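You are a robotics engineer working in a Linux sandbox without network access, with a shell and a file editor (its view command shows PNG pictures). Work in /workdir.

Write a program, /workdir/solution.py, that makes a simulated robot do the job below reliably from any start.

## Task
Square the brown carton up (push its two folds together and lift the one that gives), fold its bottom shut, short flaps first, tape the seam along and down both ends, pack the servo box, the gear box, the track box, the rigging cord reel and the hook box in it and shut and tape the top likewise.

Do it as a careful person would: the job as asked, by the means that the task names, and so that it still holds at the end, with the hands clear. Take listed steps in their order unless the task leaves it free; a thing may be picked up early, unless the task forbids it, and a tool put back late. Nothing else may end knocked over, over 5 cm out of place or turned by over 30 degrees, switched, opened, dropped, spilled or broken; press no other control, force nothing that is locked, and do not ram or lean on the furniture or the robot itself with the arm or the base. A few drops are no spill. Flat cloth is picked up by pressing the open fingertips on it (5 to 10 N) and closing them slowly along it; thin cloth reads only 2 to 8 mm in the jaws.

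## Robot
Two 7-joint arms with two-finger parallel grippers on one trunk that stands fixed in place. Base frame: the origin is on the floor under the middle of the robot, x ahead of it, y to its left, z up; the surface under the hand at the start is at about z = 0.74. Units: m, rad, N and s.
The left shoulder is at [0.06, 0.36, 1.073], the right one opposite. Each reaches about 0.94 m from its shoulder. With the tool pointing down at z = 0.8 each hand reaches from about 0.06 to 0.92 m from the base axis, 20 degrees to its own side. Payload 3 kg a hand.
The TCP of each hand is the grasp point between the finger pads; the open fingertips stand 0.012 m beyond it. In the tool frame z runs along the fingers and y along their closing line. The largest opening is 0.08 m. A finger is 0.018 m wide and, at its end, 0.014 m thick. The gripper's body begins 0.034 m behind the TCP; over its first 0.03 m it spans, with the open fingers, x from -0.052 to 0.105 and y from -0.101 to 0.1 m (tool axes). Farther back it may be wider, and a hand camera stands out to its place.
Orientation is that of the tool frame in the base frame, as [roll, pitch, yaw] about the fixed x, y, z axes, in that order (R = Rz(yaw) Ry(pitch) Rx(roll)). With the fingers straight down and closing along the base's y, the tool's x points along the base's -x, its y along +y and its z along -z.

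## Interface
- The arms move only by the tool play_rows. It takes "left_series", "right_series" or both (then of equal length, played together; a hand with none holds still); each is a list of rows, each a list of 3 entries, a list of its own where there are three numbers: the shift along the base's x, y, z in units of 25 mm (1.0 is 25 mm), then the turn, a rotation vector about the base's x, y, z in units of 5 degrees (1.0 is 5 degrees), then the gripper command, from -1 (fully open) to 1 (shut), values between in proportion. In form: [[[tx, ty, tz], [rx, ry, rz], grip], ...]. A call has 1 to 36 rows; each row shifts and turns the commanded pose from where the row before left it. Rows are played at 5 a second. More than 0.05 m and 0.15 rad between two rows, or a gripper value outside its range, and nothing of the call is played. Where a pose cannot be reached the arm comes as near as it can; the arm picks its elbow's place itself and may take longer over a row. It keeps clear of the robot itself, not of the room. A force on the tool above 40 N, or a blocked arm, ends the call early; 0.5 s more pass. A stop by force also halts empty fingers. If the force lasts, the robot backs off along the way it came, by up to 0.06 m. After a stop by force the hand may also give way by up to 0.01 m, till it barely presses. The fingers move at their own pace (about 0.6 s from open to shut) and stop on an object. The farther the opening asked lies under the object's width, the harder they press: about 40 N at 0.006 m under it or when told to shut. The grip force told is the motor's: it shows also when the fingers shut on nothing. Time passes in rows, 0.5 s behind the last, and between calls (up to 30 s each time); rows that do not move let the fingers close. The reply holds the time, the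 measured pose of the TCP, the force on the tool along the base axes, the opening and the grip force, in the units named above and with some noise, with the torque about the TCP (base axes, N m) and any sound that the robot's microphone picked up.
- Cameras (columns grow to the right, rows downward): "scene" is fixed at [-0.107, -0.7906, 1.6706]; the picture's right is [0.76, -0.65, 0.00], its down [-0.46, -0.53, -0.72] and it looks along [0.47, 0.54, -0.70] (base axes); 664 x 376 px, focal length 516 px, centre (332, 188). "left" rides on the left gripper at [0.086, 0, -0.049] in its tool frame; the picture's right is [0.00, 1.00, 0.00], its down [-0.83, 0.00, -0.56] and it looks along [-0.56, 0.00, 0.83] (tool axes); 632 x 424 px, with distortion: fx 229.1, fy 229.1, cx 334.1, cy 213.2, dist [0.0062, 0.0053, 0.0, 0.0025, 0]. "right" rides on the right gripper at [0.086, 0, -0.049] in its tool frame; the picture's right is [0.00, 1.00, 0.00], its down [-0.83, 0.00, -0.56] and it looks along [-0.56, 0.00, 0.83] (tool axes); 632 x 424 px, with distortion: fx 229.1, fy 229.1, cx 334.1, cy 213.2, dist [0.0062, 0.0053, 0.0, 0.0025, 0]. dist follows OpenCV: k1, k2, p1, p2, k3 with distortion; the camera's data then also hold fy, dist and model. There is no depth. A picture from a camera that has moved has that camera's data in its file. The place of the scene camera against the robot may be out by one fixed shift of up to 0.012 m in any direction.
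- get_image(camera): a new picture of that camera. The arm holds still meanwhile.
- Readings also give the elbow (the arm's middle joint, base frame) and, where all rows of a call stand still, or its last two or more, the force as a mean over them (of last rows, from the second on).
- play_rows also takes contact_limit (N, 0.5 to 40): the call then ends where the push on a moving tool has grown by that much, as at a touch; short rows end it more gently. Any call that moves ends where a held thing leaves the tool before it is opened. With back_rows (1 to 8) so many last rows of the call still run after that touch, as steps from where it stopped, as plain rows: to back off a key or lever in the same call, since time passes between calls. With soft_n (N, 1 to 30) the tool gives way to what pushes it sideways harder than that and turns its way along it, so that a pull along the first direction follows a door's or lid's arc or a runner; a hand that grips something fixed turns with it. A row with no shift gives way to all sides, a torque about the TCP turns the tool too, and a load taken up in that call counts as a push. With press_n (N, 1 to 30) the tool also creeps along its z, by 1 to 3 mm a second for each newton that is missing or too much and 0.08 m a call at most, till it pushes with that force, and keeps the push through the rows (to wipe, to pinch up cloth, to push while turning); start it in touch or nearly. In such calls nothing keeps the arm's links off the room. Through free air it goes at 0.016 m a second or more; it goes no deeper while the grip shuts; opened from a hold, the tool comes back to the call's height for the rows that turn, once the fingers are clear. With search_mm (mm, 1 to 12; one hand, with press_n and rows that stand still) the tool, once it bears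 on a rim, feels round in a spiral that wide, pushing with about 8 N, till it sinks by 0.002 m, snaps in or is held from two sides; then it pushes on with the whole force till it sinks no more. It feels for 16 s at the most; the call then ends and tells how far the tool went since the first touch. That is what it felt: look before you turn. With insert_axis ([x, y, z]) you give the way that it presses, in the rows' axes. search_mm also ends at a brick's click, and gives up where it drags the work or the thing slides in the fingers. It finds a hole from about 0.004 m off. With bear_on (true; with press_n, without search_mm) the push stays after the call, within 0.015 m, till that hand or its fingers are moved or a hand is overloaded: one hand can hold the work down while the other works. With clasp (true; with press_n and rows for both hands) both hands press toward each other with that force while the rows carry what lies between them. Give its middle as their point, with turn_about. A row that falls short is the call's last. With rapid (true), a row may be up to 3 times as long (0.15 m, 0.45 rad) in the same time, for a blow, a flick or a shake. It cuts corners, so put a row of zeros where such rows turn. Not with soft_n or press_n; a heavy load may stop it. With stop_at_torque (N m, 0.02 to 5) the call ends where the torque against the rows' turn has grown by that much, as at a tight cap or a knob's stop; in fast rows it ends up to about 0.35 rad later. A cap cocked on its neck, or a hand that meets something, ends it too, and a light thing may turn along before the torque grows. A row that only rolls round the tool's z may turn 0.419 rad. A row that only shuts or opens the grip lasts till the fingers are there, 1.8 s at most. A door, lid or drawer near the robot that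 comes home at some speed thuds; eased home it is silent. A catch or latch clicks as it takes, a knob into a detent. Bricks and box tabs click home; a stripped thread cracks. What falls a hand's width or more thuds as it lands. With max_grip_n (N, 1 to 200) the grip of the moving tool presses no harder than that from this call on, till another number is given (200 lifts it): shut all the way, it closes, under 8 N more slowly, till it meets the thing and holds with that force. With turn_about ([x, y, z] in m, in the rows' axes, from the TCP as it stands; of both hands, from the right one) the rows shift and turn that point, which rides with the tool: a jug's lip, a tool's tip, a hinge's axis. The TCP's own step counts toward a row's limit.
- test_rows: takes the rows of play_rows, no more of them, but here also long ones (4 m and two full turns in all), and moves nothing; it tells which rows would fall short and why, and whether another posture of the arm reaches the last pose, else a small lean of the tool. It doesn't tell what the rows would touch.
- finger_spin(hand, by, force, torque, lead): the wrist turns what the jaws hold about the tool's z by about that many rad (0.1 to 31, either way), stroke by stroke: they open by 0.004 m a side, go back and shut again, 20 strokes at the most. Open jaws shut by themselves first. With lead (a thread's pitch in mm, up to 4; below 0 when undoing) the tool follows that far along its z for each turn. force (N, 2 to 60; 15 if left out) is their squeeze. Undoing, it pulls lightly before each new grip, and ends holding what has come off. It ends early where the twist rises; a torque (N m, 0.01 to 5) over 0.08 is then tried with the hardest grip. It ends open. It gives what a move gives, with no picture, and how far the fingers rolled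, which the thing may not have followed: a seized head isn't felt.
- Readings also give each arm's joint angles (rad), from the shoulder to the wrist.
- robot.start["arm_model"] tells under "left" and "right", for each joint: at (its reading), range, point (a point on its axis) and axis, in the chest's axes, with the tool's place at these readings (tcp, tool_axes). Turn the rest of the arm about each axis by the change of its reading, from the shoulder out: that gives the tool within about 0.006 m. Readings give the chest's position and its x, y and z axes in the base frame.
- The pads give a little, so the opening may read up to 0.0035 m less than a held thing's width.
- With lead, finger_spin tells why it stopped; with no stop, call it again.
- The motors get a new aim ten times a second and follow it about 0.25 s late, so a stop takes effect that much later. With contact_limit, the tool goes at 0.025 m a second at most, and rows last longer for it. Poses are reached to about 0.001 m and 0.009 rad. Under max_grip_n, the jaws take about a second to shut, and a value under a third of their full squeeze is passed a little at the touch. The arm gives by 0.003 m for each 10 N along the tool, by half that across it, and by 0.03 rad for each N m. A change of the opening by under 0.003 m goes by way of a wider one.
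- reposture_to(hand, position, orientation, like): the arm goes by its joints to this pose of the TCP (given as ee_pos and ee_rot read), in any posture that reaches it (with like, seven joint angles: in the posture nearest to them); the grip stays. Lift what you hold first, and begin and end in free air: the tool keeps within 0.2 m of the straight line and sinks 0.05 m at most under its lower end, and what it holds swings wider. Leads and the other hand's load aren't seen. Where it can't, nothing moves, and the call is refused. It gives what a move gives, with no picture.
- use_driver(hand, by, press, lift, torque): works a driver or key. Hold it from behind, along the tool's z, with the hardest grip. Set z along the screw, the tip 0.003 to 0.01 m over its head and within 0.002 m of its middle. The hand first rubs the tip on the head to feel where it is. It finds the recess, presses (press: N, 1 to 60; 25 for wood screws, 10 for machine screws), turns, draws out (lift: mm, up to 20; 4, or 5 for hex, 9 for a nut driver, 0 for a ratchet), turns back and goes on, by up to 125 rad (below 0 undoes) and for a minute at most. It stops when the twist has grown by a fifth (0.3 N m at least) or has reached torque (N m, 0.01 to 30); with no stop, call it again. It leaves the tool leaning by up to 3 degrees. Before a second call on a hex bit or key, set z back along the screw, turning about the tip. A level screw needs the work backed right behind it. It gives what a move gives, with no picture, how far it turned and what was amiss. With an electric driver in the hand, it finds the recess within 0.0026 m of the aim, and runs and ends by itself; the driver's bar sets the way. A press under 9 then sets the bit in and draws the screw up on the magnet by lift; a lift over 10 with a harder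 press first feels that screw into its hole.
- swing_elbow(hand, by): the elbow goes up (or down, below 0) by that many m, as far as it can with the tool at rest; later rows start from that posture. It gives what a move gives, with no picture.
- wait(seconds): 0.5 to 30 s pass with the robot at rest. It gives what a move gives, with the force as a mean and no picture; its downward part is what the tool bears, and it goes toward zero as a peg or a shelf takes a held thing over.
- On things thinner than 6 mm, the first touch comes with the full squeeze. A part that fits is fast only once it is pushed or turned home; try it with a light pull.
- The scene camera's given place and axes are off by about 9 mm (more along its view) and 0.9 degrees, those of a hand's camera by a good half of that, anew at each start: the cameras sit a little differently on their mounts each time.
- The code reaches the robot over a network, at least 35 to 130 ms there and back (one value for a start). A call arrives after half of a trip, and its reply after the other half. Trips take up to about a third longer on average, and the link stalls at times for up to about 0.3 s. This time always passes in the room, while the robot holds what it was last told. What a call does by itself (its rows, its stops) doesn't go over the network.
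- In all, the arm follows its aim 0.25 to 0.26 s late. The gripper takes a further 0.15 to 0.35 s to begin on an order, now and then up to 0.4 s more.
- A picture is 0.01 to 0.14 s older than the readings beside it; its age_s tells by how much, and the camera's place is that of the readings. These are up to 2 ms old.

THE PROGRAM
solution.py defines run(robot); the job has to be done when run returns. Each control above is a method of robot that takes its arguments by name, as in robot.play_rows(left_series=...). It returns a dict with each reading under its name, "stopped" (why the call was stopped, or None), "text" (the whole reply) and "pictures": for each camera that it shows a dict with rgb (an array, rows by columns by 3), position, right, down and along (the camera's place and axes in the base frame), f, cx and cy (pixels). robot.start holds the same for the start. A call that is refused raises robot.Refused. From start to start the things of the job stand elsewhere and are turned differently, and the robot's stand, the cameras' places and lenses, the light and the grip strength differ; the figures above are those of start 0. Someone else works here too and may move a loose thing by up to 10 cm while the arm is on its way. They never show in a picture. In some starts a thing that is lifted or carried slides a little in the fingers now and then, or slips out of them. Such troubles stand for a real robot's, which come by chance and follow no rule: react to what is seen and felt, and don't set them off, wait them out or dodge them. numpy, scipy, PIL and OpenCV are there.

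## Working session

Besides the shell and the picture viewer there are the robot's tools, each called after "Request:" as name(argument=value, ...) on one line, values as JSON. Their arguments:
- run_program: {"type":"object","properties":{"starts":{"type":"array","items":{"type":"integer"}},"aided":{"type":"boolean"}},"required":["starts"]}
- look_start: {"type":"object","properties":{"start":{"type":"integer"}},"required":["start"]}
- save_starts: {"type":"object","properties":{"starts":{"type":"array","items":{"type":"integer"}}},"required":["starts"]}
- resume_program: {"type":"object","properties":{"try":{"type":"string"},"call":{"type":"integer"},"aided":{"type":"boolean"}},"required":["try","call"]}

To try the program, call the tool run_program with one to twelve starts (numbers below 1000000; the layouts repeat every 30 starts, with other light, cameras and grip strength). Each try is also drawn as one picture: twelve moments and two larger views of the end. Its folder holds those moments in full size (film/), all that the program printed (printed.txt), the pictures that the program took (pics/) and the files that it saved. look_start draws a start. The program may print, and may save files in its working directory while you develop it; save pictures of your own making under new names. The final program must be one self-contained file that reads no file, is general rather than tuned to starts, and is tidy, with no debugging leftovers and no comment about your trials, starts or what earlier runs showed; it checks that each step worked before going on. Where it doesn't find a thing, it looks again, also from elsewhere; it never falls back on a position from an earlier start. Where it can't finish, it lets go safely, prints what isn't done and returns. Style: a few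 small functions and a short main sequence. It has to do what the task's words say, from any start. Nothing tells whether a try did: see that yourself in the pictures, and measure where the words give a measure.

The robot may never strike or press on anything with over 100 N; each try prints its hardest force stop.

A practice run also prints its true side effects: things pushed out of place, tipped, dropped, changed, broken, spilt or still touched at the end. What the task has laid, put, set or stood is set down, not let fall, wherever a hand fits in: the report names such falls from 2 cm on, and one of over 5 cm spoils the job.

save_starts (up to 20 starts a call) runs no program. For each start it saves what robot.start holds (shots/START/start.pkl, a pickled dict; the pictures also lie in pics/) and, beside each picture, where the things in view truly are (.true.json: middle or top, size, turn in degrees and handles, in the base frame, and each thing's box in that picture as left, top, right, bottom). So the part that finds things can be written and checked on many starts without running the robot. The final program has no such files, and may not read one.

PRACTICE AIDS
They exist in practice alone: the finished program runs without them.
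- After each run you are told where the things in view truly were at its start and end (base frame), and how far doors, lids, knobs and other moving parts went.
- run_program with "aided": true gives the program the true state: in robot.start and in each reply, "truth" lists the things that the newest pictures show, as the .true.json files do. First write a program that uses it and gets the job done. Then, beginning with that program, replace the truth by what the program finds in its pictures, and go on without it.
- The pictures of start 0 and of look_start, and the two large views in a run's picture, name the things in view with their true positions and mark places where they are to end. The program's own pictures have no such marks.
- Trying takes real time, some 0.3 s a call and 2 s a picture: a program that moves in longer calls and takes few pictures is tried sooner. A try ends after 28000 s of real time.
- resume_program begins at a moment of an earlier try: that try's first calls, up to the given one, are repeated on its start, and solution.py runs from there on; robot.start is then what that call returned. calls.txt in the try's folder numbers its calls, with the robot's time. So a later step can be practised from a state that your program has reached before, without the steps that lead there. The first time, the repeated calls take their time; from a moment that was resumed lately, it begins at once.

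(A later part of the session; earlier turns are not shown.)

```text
truly, at the start (base frame, m): brown carton middle [0.436, -0.179, 0.742], turned -100.0 degrees; servo box middle [0.455, 0.095, 0.759], turned -86.0 degrees; brown carton inside top [0.397, -0.172, 0.813], turned -100.0 degrees; gear box middle [0.455, -0.005, 0.758], turned -95.0 degrees; track box middle [0.365, 0.087, 0.76], turned -93.0 degrees; rigging cord reel middle [0.365, -0.015, 0.76], turned 90.0 degrees; hook box middle [0.542, 0.03, 0.761], turned -84.0 degrees; brown carton back top flap middle [0.492, -0.331, 0.751], turned to 0.0 degrees (shut 90.0, open 0.0); brown carton right top flap middle [0.482, -0.36, 0.744], turned to -0.0 degrees (shut 90.0, open 0.0); leaflet middle [0.75, -0.275, 0.873], turned -90.0 degrees; brown carton back wall middle [0.411, -0.317, 0.751], turned to 178.0 degrees (shut 90.0, open 0.0); brown carton right wall middle [0.406, -0.347, 0.744], turned to 2.0 degrees (shut 90.0, open 0.0); red tape gun middle [0.455, -0.535, 0.775], turned 5.0 degrees; brown carton front top flap middle [0.516, -0.193, 0.742], turned to 0.0 degrees (shut 90.0, open 0.0); brown carton left top flap middle [0.517, -0.163, 0.748], turned to 0.0 degrees (shut 90.0, open 0.0); goods board middle [0.45, 0.045, 0.743], turned -90.0 degrees
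truly, at the end (base frame, m): brown carton middle [0.451, -0.164, 0.787], turned 30.0 degrees; servo box middle [0.506, -0.252, 0.756], turned -60.0 degrees; track box middle [0.532, -0.202, 0.761], turned -60.0 degrees; brown carton back top flap middle [0.505, -0.258, 0.833], turned to 89.6 degrees (shut 90.0, open 0.0); red tape gun middle [0.459, -0.534, 0.775], turned 7.0 degrees; brown carton back wall middle [0.522, -0.289, 0.787], turned to 90.1 degrees (shut 90.0, open 0.0); yellow duster middle [0.585, 0.259, 0.756]; brown carton left top flap middle [0.429, -0.259, 0.829], turned to 90.0 degrees (shut 90.0, open 0.0); leaflet middle [0.75, -0.275, 0.873], turned -90.0 degrees; brown carton right top flap middle [0.544, -0.194, 0.829], turned to 90.0 degrees (shut 90.0, open 0.0); brown carton front top flap middle [0.469, -0.195, 0.833], turned to 90.3 degrees (shut 90.0, open 0.0); blue bench towel middle [0.445, 0.29, 0.756]; tape gun board middle [0.454, -0.535, 0.743], turned -85.0 degrees; brown carton left wall middle [0.398, -0.277, 0.787], turned to 89.9 degrees (shut 90.0, open 0.0); brown carton back bottom flap middle [0.505, -0.258, 0.742], turned to 90.0 degrees (shut 90.0, open 0.0); goods board middle [0.45, 0.045, 0.743], turned -90.0 degrees
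truly, parts that move: brown carton back top flap turns from 90 (shut) to 0 (open) degrees: 0 at the start, -0.5 to 89.8 on the way, 89.6 at the end; brown carton right top flap turns from 90 (shut) to 0 (open) degrees: -0 at the start, -1.1 to 134.3 on the way, 90 at the end; brown carton back wall turns from 90 (shut) to 0 (open) degrees: 178 at the start, 45 to 178 on the way, 90.1 at the end; brown carton right wall turns from 90 (shut) to 0 (open) degrees: 2 at the start, 2 to 135 on the way, 89.9 at the end; brown carton front top flap turns from 90 (shut) to 0 (open) degrees: 0 at the start, -0.3 to 90.3 on the way, 90.3 at the end; brown carton left top flap turns from 90 (shut) to 0 (open) degrees: 0 at the start, -1.4 to 134.3 on the way, 90 at the end; brown carton left wall turns from 90 (shut) to 0 (open) degrees: 2 at the start, 2 to 135 on the way, 89.9 at the end; brown carton left bottom flap turns from 90 (shut) to 0 (open) degrees: 0 at the start, 0 to 134.3 on the way, 89.7 at the end
The carton is packed and taped.

start 312: the program ran to its end; ended at 965 s after 405 calls; force stops 1, the hardest at 40 N; side effects: none; picture: runs/079_start312/film.png
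truly, at the start (base frame, m): brown carton middle [0.604, -0.191, 0.742], turned -99.0 degrees; servo box middle [0.605, 0.095, 0.759], turned -86.0 degrees; brown carton inside top [0.565, -0.185, 0.813], turned -99.0 degrees; gear box middle [0.605, -0.005, 0.758], turned -95.0 degrees; track box middle [0.515, 0.087, 0.76], turned -93.0 degrees; rigging cord reel middle [0.515, -0.015, 0.76], turned 90.0 degrees; hook box middle [0.692, 0.03, 0.761], turned -84.0 degrees; brown carton back bottom flap middle [0.5, -0.316, 0.751], turned to 0.0 degrees (shut 90.0, open 0.0); brown carton right bottom flap middle [0.499, -0.346, 0.744], turned to -0.0 degrees (shut 90.0, open 0.0); brown carton back wall middle [0.581, -0.329, 0.751], turned to 178.0 degrees (shut 90.0, open 0.0); goods board middle [0.6, 0.045, 0.743], turned -90.0 degrees; yellow duster middle [0.735, 0.259, 0.756]; brown carton right wall middle [0.576, -0.359, 0.744], turned to 2.0 degrees (shut 90.0, open 0.0); blue bench towel middle [0.595, 0.29, 0.756]; brown carton front bottom flap middle [0.523, -0.178, 0.742], turned to 0.0 degrees (shut 90.0, open 0.0); brown carton left bottom flap middle [0.532, -0.149, 0.748], turned to 0.0 degrees (shut 90.0, open 0.0)
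truly, at the end (base frame, m): brown carton middle [0.509, -0.162, 0.787], turned 29.0 degrees; servo box middle [0.562, -0.247, 0.756], turned -62.0 degrees; track box middle [0.587, -0.197, 0.761], turned -61.0 degrees; brown carton back top flap middle [0.562, -0.256, 0.833], turned to 89.6 degrees (shut 90.0, open 0.0); brown carton left top flap middle [0.487, -0.257, 0.829], turned to 90.0 degrees (shut 90.0, open 0.0); red tape gun middle [0.602, -0.556, 0.775], turned 7.0 degrees; brown carton back wall middle [0.58, -0.287, 0.787], turned to 90.2 degrees (shut 90.0, open 0.0); blue bench towel middle [0.595, 0.29, 0.756]; brown carton front top flap middle [0.527, -0.193, 0.833], turned to 90.3 degrees (shut 90.0, open 0.0); brown carton right top flap middle [0.602, -0.192, 0.829], turned to 90.0 degrees (shut 90.0, open 0.0); brown carton left wall middle [0.456, -0.274, 0.787], turned to 89.8 degrees (shut 90.0, open 0.0); tape gun board middle [0.601, -0.557, 0.743], turned -84.0 degrees; yellow duster middle [0.735, 0.259, 0.756]; goods board middle [0.6, 0.045, 0.743], turned -90.0 degrees; brown carton back bottom flap middle [0.562, -0.256, 0.742], turned to 90.0 degrees (shut 90.0, open 0.0); brown carton right wall middle [0.633, -0.174, 0.787], turned to 89.8 degrees (shut 90.0, open 0.0)
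truly, parts that move: brown carton back bottom flap turns from 90 (shut) to 0 (open) degrees: 0 at the start, 0 to 90 on the way, 90 at the end; brown carton right bottom flap turns from 90 (shut) to 0 (open) degrees: -0 at the start, -0 to 134.4 on the way, 89.7 at the end; brown carton back wall turns from 90 (shut) to 0 (open) degrees: 178 at the start, 45 to 178 on the way, 90.2 at the end; brown carton right wall turns from 90 (shut) to 0 (open) degrees: 2 at the start, 2 to 135 on the way, 89.8 at the end; brown carton front bottom flap turns from 90 (shut) to 0 (open) degrees: 0 at the start, 0 to 90.3 on the way, 90 at the end; brown carton left bottom flap turns from 90 (shut) to 0 (open) degrees: 0 at the start, 0 to 134.1 on the way, 89.7 at the end; brown carton back top flap turns from 90 (shut) to 0 (open) degrees: 0 at the start, -0.4 to 89.9 on the way, 89.6 at the end; brown carton left wall turns from 90 (shut) to 0 (open) degrees: 2 at the start, 2 to 135 on the way, 89.8 at the end
Mishap: stopped in row 1 (right hand): the force on the tool passed its limit at 40 N (the readings are from after the stop); the commanded pose is now the measured one
The carton is packed and taped.

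start 314: the program ran to its end; ended at 1119 s after 489 calls; force stops 0; side effects: none; picture: runs/079_start314/film.png
truly, at the start (base frame, m): brown carton middle [0.56, -0.19, 0.742], turned -74.0 degrees; servo box middle [0.549, 0.09, 0.759], turned -83.0 degrees; brown carton inside top [0.522, -0.201, 0.813], turned -74.0 degrees; gear box middle [0.554, -0.01, 0.758], turned -92.0 degrees; track box middle [0.46, 0.078, 0.76], turned -90.0 degrees; rigging cord reel middle [0.464, -0.024, 0.76], turned 93.0 degrees; hook box middle [0.639, 0.029, 0.761], turned -81.0 degrees; yellow duster middle [0.685, 0.259, 0.756]; blue bench towel middle [0.545, 0.29, 0.756]; goods board middle [0.547, 0.04, 0.743], turned -87.0 degrees; brown carton back wall middle [0.599, -0.324, 0.751], turned to 178.0 degrees (shut 90.0, open 0.0); brown carton back bottom flap middle [0.521, -0.347, 0.751], turned to 0.0 degrees (shut 90.0, open 0.0); brown carton back top flap middle [0.677, -0.302, 0.751], turned to 0.0 degrees (shut 90.0, open 0.0); red tape gun middle [0.569, -0.548, 0.775], turned 0.0 degrees; leaflet middle [0.85, -0.275, 0.873], turned -90.0 degrees; brown carton front bottom flap middle [0.482, -0.212, 0.742], turned to 0.0 degrees (shut 90.0, open 0.0)
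truly, at the end (base frame, m): brown carton middle [0.496, -0.164, 0.787], turned 29.0 degrees; servo box middle [0.548, -0.25, 0.756], turned -61.0 degrees; track box middle [0.575, -0.199, 0.761], turned -60.0 degrees; brown carton back top flap middle [0.549, -0.258, 0.833], turned to 89.4 degrees (shut 90.0, open 0.0); brown carton left top flap middle [0.473, -0.259, 0.829], turned to 89.7 degrees (shut 90.0, open 0.0); red tape gun middle [0.573, -0.546, 0.775], turned 1.0 degrees; brown carton back wall middle [0.566, -0.289, 0.787], turned to 90.1 degrees (shut 90.0, open 0.0); blue bench towel middle [0.545, 0.29, 0.756]; brown carton right top flap middle [0.589, -0.195, 0.829], turned to 89.7 degrees (shut 90.0, open 0.0); brown carton front top flap middle [0.513, -0.195, 0.833], turned to 90.0 degrees (shut 90.0, open 0.0); yellow duster middle [0.685, 0.259, 0.756]; tape gun board middle [0.568, -0.548, 0.743], turned -90.0 degrees; brown carton left wall middle [0.442, -0.277, 0.787], turned to 89.9 degrees (shut 90.0, open 0.0); goods board middle [0.547, 0.04, 0.743], turned -87.0 degrees; brown carton back bottom flap middle [0.549, -0.258, 0.742], turned to 90.0 degrees (shut 90.0, open 0.0); brown carton right wall middle [0.62, -0.177, 0.787], turned to 89.9 degrees (shut 90.0, open 0.0)
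truly, parts that move: brown carton back wall turns from 90 (shut) to 0 (open) degrees: 178 at the start, 45 to 178 on the way, 90.1 at the end; brown carton back bottom flap turns from 90 (shut) to 0 (open) degrees: 0 at the start, 0 to 90.2 on the way, 90 at the end; brown carton back top flap turns from 90 (shut) to 0 (open) degrees: 0 at the start, -0.6 to 89.6 on the way, 89.4 at the end; brown carton front bottom flap turns from 90 (shut) to 0 (open) degrees: 0 at the start, 0 to 90.3 on the way, 90 at the end; brown carton left wall turns from 90 (shut) to 0 (open) degrees: 2 at the start, 2 to 135 on the way, 89.9 at the end; brown carton left top flap turns from 90 (shut) to 0 (open) degrees: 0 at the start, 0 to 134.2 on the way, 89.7 at the end; brown carton left bottom flap turns from 90 (shut) to 0 (open) degrees: 0 at the start, 0 to 134.1 on the way, 89.7 at the end; brown carton front top flap turns from 90 (shut) to 0 (open) degrees: 0 at the start, -0.4 to 90.1 on the way, 90 at the end
Mishap: the tape did not run off all the way
Mishap: stopped in row 10 (right hand): the held thing left the tool; the commanded pose is now the measured one
Mishap: stopped in row 7 (left hand): the held thing left the tool; the commanded pose is now the measured one
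The carton is packed and taped.

start 317: the program ran to its end; ended at 934 s after 385 calls; force stops 0; side effects: none; picture: runs/079_start317/film.png
truly, at the start (base frame, m): brown carton middle [0.555, -0.091, 0.742], turned -93.0 degrees; servo box middle [0.544, 0.184, 0.759], turned -85.0 degrees; brown carton inside top [0.515, -0.089, 0.813], turned -93.0 degrees; gear box middle [0.546, 0.084, 0.758], turned -94.0 degrees; track box middle [0.455, 0.175, 0.76], turned -92.0 degrees; rigging cord reel middle [0.456, 0.073, 0.76], turned 91.0 degrees; hook box middle [0.633, 0.121, 0.761], turned -83.0 degrees; brown carton back wall middle [0.548, -0.231, 0.751], turned to 178.0 degrees (shut 90.0, open 0.0); brown carton back top flap middle [0.63, -0.235, 0.751], turned to 0.0 degrees (shut 90.0, open 0.0); brown carton back bottom flap middle [0.467, -0.227, 0.751], turned to 0.0 degrees (shut 90.0, open 0.0); brown carton left wall middle [0.556, -0.061, 0.748], turned to 2.0 degrees (shut 90.0, open 0.0); brown carton front top flap middle [0.636, -0.095, 0.742], turned to 0.0 degrees (shut 90.0, open 0.0); brown carton left top flap middle [0.634, -0.065, 0.748], turned to 0.0 degrees (shut 90.0, open 0.0); brown carton front bottom flap middle [0.474, -0.087, 0.742], turned to 0.0 degrees (shut 90.0, open 0.0); yellow duster middle [0.685, 0.359, 0.756]; brown carton left bottom flap middle [0.479, -0.057, 0.748], turned to 0.0 degrees (shut 90.0, open 0.0)
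truly, at the end (base frame, m): brown carton middle [0.49, -0.074, 0.787], turned 35.0 degrees; servo box middle [0.55, -0.154, 0.756], turned -56.0 degrees; track box middle [0.573, -0.102, 0.761], turned -56.0 degrees; red tape gun middle [0.553, -0.457, 0.775], turned -11.0 degrees; tape gun board middle [0.551, -0.459, 0.743], turned -102.0 degrees; goods board middle [0.54, 0.134, 0.743], turned -89.0 degrees; brown carton back top flap middle [0.551, -0.163, 0.833], turned to 89.9 degrees (shut 90.0, open 0.0); blue bench towel middle [0.545, 0.39, 0.756]; brown carton right top flap middle [0.585, -0.096, 0.829], turned to 90.0 degrees (shut 90.0, open 0.0); brown carton left top flap middle [0.476, -0.171, 0.829], turned to 90.0 degrees (shut 90.0, open 0.0); yellow duster middle [0.685, 0.359, 0.756]; brown carton front top flap middle [0.51, -0.103, 0.833], turned to 90.3 degrees (shut 90.0, open 0.0); brown carton back wall middle [0.572, -0.192, 0.787], turned to 90.1 degrees (shut 90.0, open 0.0); brown carton right wall middle [0.615, -0.076, 0.787], turned to 89.9 degrees (shut 90.0, open 0.0); brown carton left wall middle [0.447, -0.191, 0.787], turned to 89.9 degrees (shut 90.0, open 0.0)
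truly, parts that move: brown carton back wall turns from 90 (shut) to 0 (open) degrees: 178 at the start, 45 to 178 on the way, 90.1 at the end; brown carton back top flap turns from 90 (shut) to 0 (open) degrees: 0 at the start, -0.7 to 90.2 on the way, 89.9 at the end; brown carton back bottom flap turns from 90 (shut) to 0 (open) degrees: 0 at the start, -0.1 to 90 on the way, 90 at the end; brown carton left wall turns from 90 (shut) to 0 (open) degrees: 2 at the start, 2 to 135 on the way, 89.9 at the end; brown carton front top flap turns from 90 (shut) to 0 (open) degrees: 0 at the start, 0 to 90.3 on the way, 90.3 at the end; brown carton left top flap turns from 90 (shut) to 0 (open) degrees: 0 at the start, 0 to 134.3 on the way, 90 at the end; brown carton front bottom flap turns from 90 (shut) to 0 (open) degrees: 0 at the start, 0 to 90.3 on the way, 90 at the end; brown carton left bottom flap turns from 90 (shut) to 0 (open) degrees: 0 at the start, 0 to 134.1 on the way, 89.7 at the end
The carton is packed and taped.

start 320: the program ran to its end; ended at 881 s after 381 calls; force stops 0; side effects: none; picture: runs/079_start320/film.png
truly, at the start (base frame, m): brown carton middle [0.61, -0.191, 0.742], turned -88.0 degrees; servo box middle [0.602, 0.088, 0.759], turned -83.0 degrees; brown carton inside top [0.57, -0.192, 0.813], turned -88.0 degrees; gear box middle [0.607, -0.012, 0.758], turned -92.0 degrees; track box middle [0.513, 0.075, 0.76], turned -90.0 degrees; rigging cord reel middle [0.518, -0.026, 0.76], turned 93.0 degrees; hook box middle [0.692, 0.028, 0.761], turned -81.0 degrees; brown carton back bottom flap middle [0.532, -0.333, 0.751], turned to 0.0 degrees (shut 90.0, open 0.0); brown carton right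 bottom flap middle [0.537, -0.363, 0.744], turned to -0.0 degrees (shut 90.0, open 0.0); brown carton back wall middle [0.613, -0.331, 0.751], turned to 178.0 degrees (shut 90.0, open 0.0); blue bench towel middle [0.595, 0.29, 0.756]; brown carton right wall middle [0.614, -0.361, 0.744], turned to 2.0 degrees (shut 90.0, open 0.0); brown carton front bottom flap middle [0.528, -0.193, 0.742], turned to 0.0 degrees (shut 90.0, open 0.0); brown carton left bottom flap middle [0.531, -0.163, 0.748], turned to 0.0 degrees (shut 90.0, open 0.0); yellow duster middle [0.735, 0.259, 0.756]; goods board middle [0.6, 0.038, 0.743], turned -87.0 degrees
truly, at the end (base frame, m): brown carton middle [0.518, -0.165, 0.787], turned 29.0 degrees; servo box middle [0.571, -0.251, 0.756], turned -61.0 degrees; track box middle [0.593, -0.199, 0.761], turned -61.0 degrees; brown carton back top flap middle [0.571, -0.259, 0.833], turned to 89.8 degrees (shut 90.0, open 0.0); brown carton left top flap middle [0.495, -0.26, 0.829], turned to 90.0 degrees (shut 90.0, open 0.0); brown carton back wall middle [0.588, -0.29, 0.787], turned to 90.2 degrees (shut 90.0, open 0.0); red tape gun middle [0.612, -0.563, 0.775], turned -15.0 degrees; blue bench towel middle [0.595, 0.29, 0.756]; brown carton front top flap middle [0.535, -0.196, 0.833], turned to 90.3 degrees (shut 90.0, open 0.0); brown carton right top flap middle [0.611, -0.195, 0.829], turned to 90.0 degrees (shut 90.0, open 0.0); brown carton left wall middle [0.464, -0.278, 0.787], turned to 89.8 degrees (shut 90.0, open 0.0); tape gun board middle [0.608, -0.565, 0.743], turned -106.0 degrees; yellow duster middle [0.735, 0.259, 0.756]; goods board middle [0.6, 0.038, 0.743], turned -87.0 degrees; brown carton back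 bottom flap middle [0.571, -0.259, 0.742], turned to 90.0 degrees (shut 90.0, open 0.0); brown carton right wall middle [0.642, -0.177, 0.787], turned to 89.8 degrees (shut 90.0, open 0.0)
truly, parts that move: brown carton back bottom flap turns from 90 (shut) to 0 (open) degrees: 0 at the start, -0.1 to 90 on the way, 90 at the end; brown carton right bottom flap turns from 90 (shut) to 0 (open) degrees: -0 at the start, -0 to 134.2 on the way, 89.7 at the end; brown carton back wall turns from 90 (shut) to 0 (open) degrees: 178 at the start, 45 to 178 on the way, 90.2 at the end; brown carton right wall turns from 90 (shut) to 0 (open) degrees: 2 at the start, 2 to 135 on the way, 89.8 at the end; brown carton front bottom flap turns from 90 (shut) to 0 (open) degrees: 0 at the start, 0 to 90.3 on the way, 90 at the end; brown carton left bottom flap turns from 90 (shut) to 0 (open) degrees: 0 at the start, 0 to 134.3 on the way, 89.7 at the end; brown carton back top flap turns from 90 (shut) to 0 (open) degrees: 0 at the start, -0.7 to 90 on the way, 89.8 at the end; brown carton left wall turns from 90 (shut) to 0 (open) degrees: 2 at the start, 2 to 135 on the way, 89.8 at the end
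The carton is packed and taped.

start 322: the program ran to its end; ended at 902 s after 388 calls; force stops 0; side effects: none; picture: runs/079_start322/film.png
truly, at the start (base frame, m): brown carton middle [0.585, -0.139, 0.742], turned -68.0 degrees; servo box middle [0.605, 0.145, 0.759], turned -86.0 degrees; brown carton inside top [0.548, -0.153, 0.813], turned -68.0 degrees; gear box middle [0.605, 0.045, 0.758], turned -95.0 degrees; track box middle [0.515, 0.137, 0.76], turned -93.0 degrees; rigging cord reel middle [0.515, 0.035, 0.76], turned 90.0 degrees; hook box middle [0.692, 0.08, 0.761], turned -84.0 degrees; brown carton back bottom flap middle [0.562, -0.299, 0.751], turned to 0.0 degrees (shut 90.0, open 0.0); brown carton right bottom flap middle [0.576, -0.325, 0.744], turned to -0.0 degrees (shut 90.0, open 0.0); brown carton back wall middle [0.637, -0.269, 0.751], turned to 178.0 degrees (shut 90.0, open 0.0); brown carton right wall middle [0.648, -0.297, 0.744], turned to 2.0 degrees (shut 90.0, open 0.0); red tape gun middle [0.602, -0.528, 0.775], turned 1.0 degrees; brown carton back top flap middle [0.713, -0.238, 0.751], turned to 0.0 degrees (shut 90.0, open 0.0); brown carton right top flap middle [0.72, -0.268, 0.744], turned to -0.0 degrees (shut 90.0, open 0.0); tape gun board middle [0.6, -0.528, 0.743], turned -89.0 degrees; brown carton front bottom flap middle [0.509, -0.169, 0.742], turned to 0.0 degrees (shut 90.0, open 0.0)
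truly, at the end (base frame, m): brown carton middle [0.504, -0.122, 0.787], turned 32.0 degrees; servo box middle [0.559, -0.203, 0.756], turned -58.0 degrees; track box middle [0.584, -0.155, 0.761], turned -59.0 degrees; red tape gun middle [0.6, -0.527, 0.775], turned 2.0 degrees; brown carton back top flap middle [0.561, -0.214, 0.833], turned to 89.7 degrees (shut 90.0, open 0.0); brown carton left top flap middle [0.485, -0.217, 0.829], turned to 89.9 degrees (shut 90.0, open 0.0); tape gun board middle [0.6, -0.528, 0.743], turned -89.0 degrees; blue bench towel middle [0.595, 0.34, 0.756]; brown carton back wall middle [0.579, -0.244, 0.787], turned to 90.2 degrees (shut 90.0, open 0.0); goods board middle [0.6, 0.095, 0.743], turned -90.0 degrees; brown carton left wall middle [0.455, -0.236, 0.787], turned to 89.8 degrees (shut 90.0, open 0.0); yellow duster middle [0.735, 0.308, 0.756]; brown carton front top flap middle [0.523, -0.152, 0.833], turned to 90.3 degrees (shut 90.0, open 0.0); brown carton right top flap middle [0.598, -0.148, 0.829], turned to 89.9 degrees (shut 90.0, open 0.0); brown carton back bottom flap middle [0.561, -0.214, 0.742], turned to 90.0 degrees (shut 90.0, open 0.0)
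truly, parts that move: brown carton back bottom flap turns from 90 (shut) to 0 (open) degrees: 0 at the start, -0.1 to 90 on the way, 90 at the end; brown carton right bottom flap turns from 90 (shut) to 0 (open) degrees: -0 at the start, -0 to 134.4 on the way, 89.7 at the end; brown carton back wall turns from 90 (shut) to 0 (open) degrees: 178 at the start, 45 to 178 on the way, 90.2 at the end; brown carton right wall turns from 90 (shut) to 0 (open) degrees: 2 at the start, 2 to 135 on the way, 89.8 at the end; brown carton back top flap turns from 90 (shut) to 0 (open) degrees: 0 at the start, -1.1 to 89.9 on the way, 89.7 at the end; brown carton right top flap turns from 90 (shut) to 0 (open) degrees: -0 at the start, -0 to 132.9 on the way, 89.9 at the end; brown carton front bottom flap turns from 90 (shut) to 0 (open) degrees: 0 at the start, 0 to 90.3 on the way, 90 at the end; brown carton left wall turns from 90 (shut) to 0 (open) degrees: 2 at the start, 2 to 135 on the way, 89.8 at the end
The carton is packed and taped.

start 324: the program ran to its end; ended at 956 s after 391 calls; force stops 0; side effects: none; picture: runs/079_start324/film.png
truly, at the start (base frame, m): brown carton middle [0.506, -0.093, 0.742], turned -104.0 degrees; servo box middle [0.452, 0.184, 0.759], turned -87.0 degrees; brown carton inside top [0.468, -0.083, 0.813], turned -104.0 degrees; gear box middle [0.451, 0.084, 0.758], turned -96.0 degrees; track box middle [0.362, 0.178, 0.76], turned -94.0 degrees; rigging cord reel middle [0.361, 0.076, 0.76], turned 89.0 degrees; hook box middle [0.539, 0.118, 0.761], turned -85.0 degrees; brown carton back wall middle [0.472, -0.229, 0.751], turned to 178.0 degrees (shut 90.0, open 0.0); brown carton back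 top flap middle [0.551, -0.249, 0.751], turned to 0.0 degrees (shut 90.0, open 0.0); yellow duster middle [0.585, 0.359, 0.756]; brown carton right wall middle [0.464, -0.258, 0.744], turned to 2.0 degrees (shut 90.0, open 0.0); brown carton back bottom flap middle [0.393, -0.209, 0.751], turned to 0.0 degrees (shut 90.0, open 0.0); brown carton right top flap middle [0.539, -0.277, 0.744], turned to -0.0 degrees (shut 90.0, open 0.0); goods board middle [0.447, 0.134, 0.743], turned -91.0 degrees; brown carton right bottom flap middle [0.389, -0.239, 0.744], turned to -0.0 degrees (shut 90.0, open 0.0); brown carton left wall middle [0.514, -0.064, 0.748], turned to 2.0 degrees (shut 90.0, open 0.0)
truly, at the end (base frame, m): brown carton middle [0.448, -0.066, 0.787], turned 36.0 degrees; servo box middle [0.508, -0.146, 0.756], turned -55.0 degrees; brown carton inside top [0.49, -0.124, 0.748], turned 36.0 degrees; gear box middle [0.476, -0.095, 0.755], turned -54.0 degrees; track box middle [0.532, -0.093, 0.761], turned -54.0 degrees; red tape gun middle [0.455, -0.435, 0.775], turned 0.0 degrees; tape gun board middle [0.458, -0.436, 0.743], turned -91.0 degrees; yellow duster middle [0.585, 0.359, 0.756]; goods board middle [0.447, 0.134, 0.743], turned -91.0 degrees; brown carton right top flap middle [0.544, -0.086, 0.829], turned to 90.0 degrees (shut 90.0, open 0.0); brown carton back top flap middle [0.511, -0.154, 0.833], turned to 89.8 degrees (shut 90.0, open 0.0); brown carton front top flap middle [0.469, -0.095, 0.833], turned to 90.3 degrees (shut 90.0, open 0.0); brown carton right wall middle [0.573, -0.065, 0.787], turned to 89.9 degrees (shut 90.0, open 0.0); brown carton back wall middle [0.532, -0.183, 0.787], turned to 90.1 degrees (shut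 90.0, open 0.0); blue bench towel middle [0.445, 0.39, 0.756]; brown carton left top flap middle [0.436, -0.163, 0.829], turned to 90.0 degrees (shut 90.0, open 0.0)
truly, parts that move: brown carton back wall turns from 90 (shut) to 0 (open) degrees: 178 at the start, 45 to 178 on the way, 90.1 at the end; brown carton back top flap turns from 90 (shut) to 0 (open) degrees: 0 at the start, -0.6 to 90 on the way, 89.8 at the end; brown carton right wall turns from 90 (shut) to 0 (open) degrees: 2 at the start, 2 to 135 on the way, 89.9 at the end; brown carton back bottom flap turns from 90 (shut) to 0 (open) degrees: 0 at the start, -0.1 to 90.1 on the way, 90 at the end; brown carton right top flap turns from 90 (shut) to 0 (open) degrees: -0 at the start, -0.3 to 134 on the way, 90 at the end; brown carton right bottom flap turns from 90 (shut) to 0 (open) degrees: -0 at the start, -0 to 134.2 on the way, 89.7 at the end; brown carton left wall turns from 90 (shut) to 0 (open) degrees: 2 at the start, 2 to 135 on the way, 89.9 at the end; brown carton left bottom flap turns from 90 (shut) to 0 (open) degrees: 0 at the start, 0 to 134.1 on the way, 89.7 at the end
The carton is packed and taped.

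start 326: the program ran to its end; ended at 1350 s after 583 calls; force stops 0; side effects: none; picture: runs/079_start326/film.png
truly, at the start (base frame, m): brown carton middle [0.517, -0.042, 0.742], turned -75.0 degrees; servo box middle [0.483, 0.248, 0.76], turned -86.0 degrees; brown carton inside top [0.479, -0.052, 0.813], turned -75.0 degrees; gear box middle [0.483, 0.148, 0.758], turned -95.0 degrees; track box middle [0.393, 0.24, 0.761], turned -93.0 degrees; rigging cord reel middle [0.393, 0.138, 0.76], turned 90.0 degrees; hook box middle [0.57, 0.183, 0.761], turned -84.0 degrees; brown carton back wall middle [0.554, -0.177, 0.751], turned to 178.0 degrees (shut 90.0, open 0.0); brown carton back top flap middle [0.632, -0.155, 0.751], turned to 0.0 degrees (shut 90.0, open 0.0); leaflet middle [0.8, -0.125, 0.873], turned -90.0 degrees; brown carton right wall middle [0.562, -0.206, 0.744], turned to 2.0 degrees (shut 90.0, open 0.0); yellow duster middle [0.635, 0.409, 0.756]; brown carton front top flap middle [0.595, -0.02, 0.742], turned to 0.0 degrees (shut 90.0, open 0.0); brown carton back bottom flap middle [0.475, -0.198, 0.751], turned to 0.0 degrees (shut 90.0, open 0.0); goods board middle [0.478, 0.198, 0.743], turned -90.0 degrees; brown carton left top flap middle [0.584, 0.008, 0.748], turned to 0.0 degrees (shut 90.0, open 0.0)
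truly, at the end (base frame, m): brown carton middle [0.488, -0.019, 0.787], turned 37.0 degrees; red tape gun middle [0.524, -0.381, 0.775], turned -6.0 degrees; brown carton right top flap middle [0.584, -0.035, 0.829], turned to 89.9 degrees (shut 90.0, open 0.0); brown carton front top flap middle [0.51, -0.047, 0.833], turned to 90.3 degrees (shut 90.0, open 0.0); tape gun board middle [0.506, -0.382, 0.743], turned -98.0 degrees; goods board middle [0.478, 0.198, 0.743], turned -90.0 degrees; brown carton right wall middle [0.613, -0.014, 0.787], turned to 89.9 degrees (shut 90.0, open 0.0); blue club t-shirt middle [0.655, -0.665, 0.771]; brown carton back top flap middle [0.554, -0.104, 0.833], turned to 89.5 degrees (shut 90.0, open 0.0); yellow duster middle [0.635, 0.409, 0.756]; brown carton left top flap middle [0.479, -0.116, 0.829], turned to 89.9 degrees (shut 90.0, open 0.0); blue bench towel middle [0.495, 0.44, 0.756]
truly, parts that move: brown carton back wall turns from 90 (shut) to 0 (open) degrees: 178 at the start, 45 to 178 on the way, 90.1 at the end; brown carton back top flap turns from 90 (shut) to 0 (open) degrees: 0 at the start, -1.1 to 89.8 on the way, 89.5 at the end; brown carton right wall turns from 90 (shut) to 0 (open) degrees: 2 at the start, 2 to 135 on the way, 89.9 at the end; brown carton front top flap turns from 90 (shut) to 0 (open) degrees: 0 at the start, -0.1 to 90.3 on the way, 90.3 at the end; brown carton back bottom flap turns from 90 (shut) to 0 (open) degrees: 0 at the start, -0.2 to 90 on the way, 90 at the end; brown carton left top flap turns from 90 (shut) to 0 (open) degrees: 0 at the start, -0.2 to 134 on the way, 89.9 at the end; brown carton left wall turns from 90 (shut) to 0 (open) degrees: 2 at the start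, 2 to 135 on the way, 89.9 at the end; brown carton left bottom flap turns from 90 (shut) to 0 (open) degrees: 0 at the start, 0 to 134.1 on the way, 89.7 at the end
Mishap: the tape did not run off all the way
Mishap: the rigging cord reel has been moved
Mishap: stopped in row 7 (left hand): the held thing left the tool; the commanded pose is now the measured one
Mishap: the tape did not run off all the way
The carton is packed and taped.

start 328: the program ran to its end; ended at 924 s after 385 calls; force stops 0; side effects: none; picture: runs/079_start328/film.png
truly, at the start (base frame, m): brown carton middle [0.488, -0.033, 0.742], turned -106.0 degrees; servo box middle [0.455, 0.245, 0.759], turned -86.0 degrees; brown carton inside top [0.45, -0.022, 0.813], turned -106.0 degrees; gear box middle [0.455, 0.145, 0.758], turned -95.0 degrees; hook box middle [0.542, 0.18, 0.761], turned -84.0 degrees; yellow duster middle [0.585, 0.409, 0.756]; blue bench towel middle [0.445, 0.44, 0.756]; leaflet middle [0.751, -0.137, 0.873], turned -88.0 degrees; brown carton back top flap middle [0.527, -0.19, 0.751], turned to 0.0 degrees (shut 90.0, open 0.0); brown carton back wall middle [0.449, -0.167, 0.751], turned to 178.0 degrees (shut 90.0, open 0.0); brown carton front top flap middle [0.566, -0.056, 0.742], turned to 0.0 degrees (shut 90.0, open 0.0); brown carton left top flap middle [0.571, -0.026, 0.748], turned to 0.0 degrees (shut 90.0, open 0.0); goods board middle [0.45, 0.195, 0.743], turned -90.0 degrees; brown carton left wall middle [0.496, -0.004, 0.748], turned to 2.0 degrees (shut 90.0, open 0.0); red tape gun middle [0.455, -0.402, 0.775], turned 15.0 degrees; brown carton back bottom flap middle [0.371, -0.144, 0.751], turned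 to 0.0 degrees (shut 90.0, open 0.0)
truly, at the end (base frame, m): brown carton middle [0.445, -0.034, 0.787], turned 38.0 degrees; servo box middle [0.509, -0.113, 0.756], turned -53.0 degrees; brown carton inside top [0.49, -0.091, 0.748], turned 38.0 degrees; gear box middle [0.474, -0.063, 0.755], turned -51.0 degrees; track box middle [0.527, -0.055, 0.761], turned -52.0 degrees; red tape gun middle [0.457, -0.399, 0.775], turned 18.0 degrees; brown carton right top flap middle [0.542, -0.05, 0.829], turned to 90.0 degrees (shut 90.0, open 0.0); goods board middle [0.45, 0.195, 0.743], turned -90.0 degrees; tape gun board middle [0.454, -0.403, 0.743], turned -75.0 degrees; brown carton front top flap middle [0.467, -0.062, 0.833], turned to 90.3 degrees (shut 90.0, open 0.0); brown carton right wall middle [0.57, -0.028, 0.787], turned to 89.9 degrees (shut 90.0, open 0.0); blue club t-shirt middle [0.605, -0.665, 0.771]; yellow duster middle [0.585, 0.409, 0.756]; brown carton back top flap middle [0.512, -0.119, 0.833], turned to 89.8 degrees (shut 90.0, open 0.0); brown carton left top flap middle [0.438, -0.132, 0.829], turned to 90.0 degrees (shut 90.0, open 0.0); brown carton back wall middle [0.534, -0.147, 0.787], turned to 90.1 degrees (shut 90.0, open 0.0)
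truly, parts that move: brown carton back top flap turns from 90 (shut) to 0 (open) degrees: 0 at the start, -0.4 to 90 on the way, 89.8 at the end; brown carton back wall turns from 90 (shut) to 0 (open) degrees: 178 at the start, 45 to 178 on the way, 90.1 at the end; brown carton front top flap turns from 90 (shut) to 0 (open) degrees: 0 at the start, -0.2 to 90.3 on the way, 90.3 at the end; brown carton left top flap turns from 90 (shut) to 0 (open) degrees: 0 at the start, -1.5 to 134.3 on the way, 90 at the end; brown carton left wall turns from 90 (shut) to 0 (open) degrees: 2 at the start, 2 to 135 on the way, 89.9 at the end; brown carton back bottom flap turns from 90 (shut) to 0 (open) degrees: 0 at the start, 0 to 90 on the way, 90 at the end; brown carton left bottom flap turns from 90 (shut) to 0 (open) degrees: 0 at the start, 0 to 134.2 on the way, 89.7 at the end; brown carton front bottom flap turns from 90 (shut) to 0 (open) degrees: 0 at the start, 0 to 90.3 on the way, 90 at the end
The carton is packed and taped.
```

```bash
cd /workdir && cmp solution.py final_v3.py && cat ver.py && python3 ver.py '079_start3[01]*' && cp v/a.png v/a1.png && python3 ver.py '079_start32*' && cp v/a.png v/a2.png; for s in 312 314 326 306; do echo == $s; cat runs/079_start$s/printed.txt; grep -v "play_rows$\|get_image" runs/079_start$s/calls.txt | head -40 | tr '\n' ';'; echo; done
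```

```text
import sys,glob,os,json,cv2,numpy as np
rows=[]
for run in sorted(sum((glob.glob('runs/'+a) for a in sys.argv[1:]),[])):
    P=[p for p in sorted(glob.glob(run+'/pics/*.png')) if not os.path.basename(p).startswith('000')]
    hand=[p.split('_')[-1][:-4] for p in P]
    L=[i for i,h in enumerate(hand) if h=='left' and i>7]
    # groups of left pictures: single ones are looks with the gun in hand, longer ones are goods
    groups=[]
    for i in L:
        if groups and groups[-1][-1]==i-1: groups[-1].append(i)
        else: groups.append([i])
    goods=[g for g in groups if len(g)>1 and g is not groups[0] and g is not groups[-1]]
    first_good=goods[0][0]; before=[g for g in groups if g[-1]<first_good][-1]
    picks=[before[-1]+1,goods[-1][-1]+1,len(P)-1]
    tiles=[]
    for k,i in enumerate(picks):
        im=cv2.imread(P[i]); t=im[30:330,170:500] if k!=1 else im[90:300,220:451]
        if k==1: t=np.uint8(255*(t/255.)**.6)
        t=cv2.resize(t,(297,270),interpolation=cv2.INTER_CUBIC); cv2.putText(t,run.split('start')[1]+' '+os.path.basename(P[i])[:3],(2,14),0,.5,(0,255,255),1); tiles.append(t)
    f=cv2.imread(sorted(glob.glob(run+'/film/*.png'))[-1]); h,w=f.shape[:2]
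    t=f[int(h*.3):int(h*.95),int(w*.35):int(w*.8)]; t=np.uint8(255*(t/255.)**.7)
    tiles.append(cv2.resize(t,(330,270),interpolation=cv2.INTER_CUBIC))
    rows.append(np.hstack(tiles)); print(run,len(goods),'fetches',open(run+'/printed.txt').read().strip().replace('\n',' | '))
cv2.imwrite('v/a.png',np.vstack(rows))
runs/079_start300 5 fetches The carton is packed and taped.
runs/079_start303 6 fetches Mishap: stopped in row 7 (left hand): the held thing left the tool; the commanded pose is now the measured one | The carton is packed and taped.
runs/079_start306 5 fetches Mishap: stopped in row 10 (left hand): the force on the tool changed by as much as was asked; the commanded pose now lies on the row's line, as far along as the tool got | The carton is packed and taped.
runs/079_start309 5 fetches The carton is packed and taped.
runs/079_start312 5 fetches Mishap: stopped in row 1 (right hand): the force on the tool passed its limit at 40 N (the readings are from after the stop); the commanded pose is now the measured one | The carton is packed and taped.
runs/079_start314 6 fetches Mishap: the tape did not run off all the way | Mishap: stopped in row 10 (right hand): the held thing left the tool; the commanded pose is now the measured one | Mishap: stopped in row 7 (left hand): the held thing left the tool; the commanded pose is now the measured one | The carton is packed and taped.
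runs/079_start317 5 fetches The carton is packed and taped.
runs/079_start320 5 fetches The carton is packed and taped.
runs/079_start322 5 fetches The carton is packed and taped.
runs/079_start324 5 fetches The carton is packed and taped.
runs/079_start326 7 fetches Mishap: the tape did not run off all the way | Mishap: the rigging cord reel has been moved | Mishap: stopped in row 7 (left hand): the held thing left the tool; the commanded pose is now the measured one | Mishap: the tape did not run off all the way | The carton is packed and taped.
runs/079_start328 5 fetches The carton is packed and taped.
== 312
Mishap: stopped in row 1 (right hand): the force on the tool passed its limit at 40 N (the readings are from after the stop); the commanded pose is now the measured one
The carton is packed and taped.
2 2.9 s reposture_to;3 4.0 s reposture_to;13 22.0 s reposture_to;23 40.3 s reposture_to;31 52.6 s reposture_to;46 99.2 s reposture_to;50 106.3 s reposture_to;65 143.4 s reposture_to;75 188.1 s wait;109 257.1 s wait;164 396.3 s reposture_to;168 404.2 s reposture_to;201 484.2 s reposture_to;205 490.4 s reposture_to;220 519.7 s reposture_to;281 653.3 s reposture_to;291 698.9 s wait;294 709.2 s reposture_to;326 773.2 s wait;343 814.2 s wait;345 818.7 s reposture_to;346 819.6 s reposture_to;401 956.4 s reposture_to;402 957.4 s reposture_to;
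== 314
Mishap: the tape did not run off all the way
Mishap: stopped in row 10 (right hand): the held thing left the tool; the commanded pose is now the measured one
Mishap: stopped in row 7 (left hand): the held thing left the tool; the commanded pose is now the measured one
The carton is packed and taped.
2 2.6 s reposture_to;3 3.7 s reposture_to;13 20.8 s reposture_to;23 38.8 s reposture_to;31 50.7 s reposture_to;46 96.1 s reposture_to;73 182.7 s wait;107 251.4 s wait;110 258.6 s reposture_to;114 267.1 s reposture_to;175 404.6 s wait;177 410.5 s reposture_to;178 411.8 s reposture_to;191 435.4 s wait;193 438.9 s reposture_to;194 439.7 s reposture_to;250 575.0 s reposture_to;254 582.0 s reposture_to;272 628.7 s reposture_to;320 719.3 s wait;322 724.5 s reposture_to;323 725.3 s reposture_to;385 854.9 s reposture_to;395 900.0 s wait;429 968.6 s wait;485 1110.7 s reposture_to;486 1111.9 s reposture_to;
== 326
Mishap: the tape did not run off all the way
Mishap: the rigging cord reel has been moved
Mishap: stopped in row 7 (left hand): the held thing left the tool; the commanded pose is now the measured one
Mishap: the tape did not run off all the way
The carton is packed and taped.
2 3.5 s reposture_to;3 4.4 s reposture_to;13 21.9 s reposture_to;23 40.5 s reposture_to;31 53.4 s reposture_to;63 142.7 s reposture_to;73 189.0 s wait;107 263.7 s wait;185 430.1 s wait;187 435.8 s reposture_to;188 437.3 s reposture_to;246 577.7 s reposture_to;247 578.9 s reposture_to;251 588.7 s reposture_to;268 636.9 s reposture_to;330 764.1 s wait;332 769.5 s reposture_to;333 770.5 s reposture_to;348 797.2 s wait;350 802.9 s reposture_to;351 803.7 s reposture_to;396 906.4 s reposture_to;406 952.5 s wait;440 1026.8 s wait;518 1192.1 s wait;520 1197.4 s reposture_to;521 1198.8 s reposture_to;579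 1340.4 s reposture_to;580 1341.5 s reposture_to;
== 306
Mishap: stopped in row 10 (left hand): the force on the tool changed by as much as was asked; the commanded pose now lies on the row's line, as far along as the tool got
The carton is packed and taped.
2 3.1 s reposture_to;3 4.1 s reposture_to;13 20.9 s reposture_to;23 38.6 s reposture_to;31 50.2 s reposture_to;62 136.4 s reposture_to;72 181.6 s wait;106 249.4 s wait;162 388.7 s reposture_to;166 397.6 s reposture_to;182 439.2 s wait;184 445.5 s reposture_to;185 446.4 s reposture_to;283 643.3 s reposture_to;293 687.0 s wait;327 757.1 s wait;383 896.3 s reposture_to;384 898.2 s reposture_to;
```

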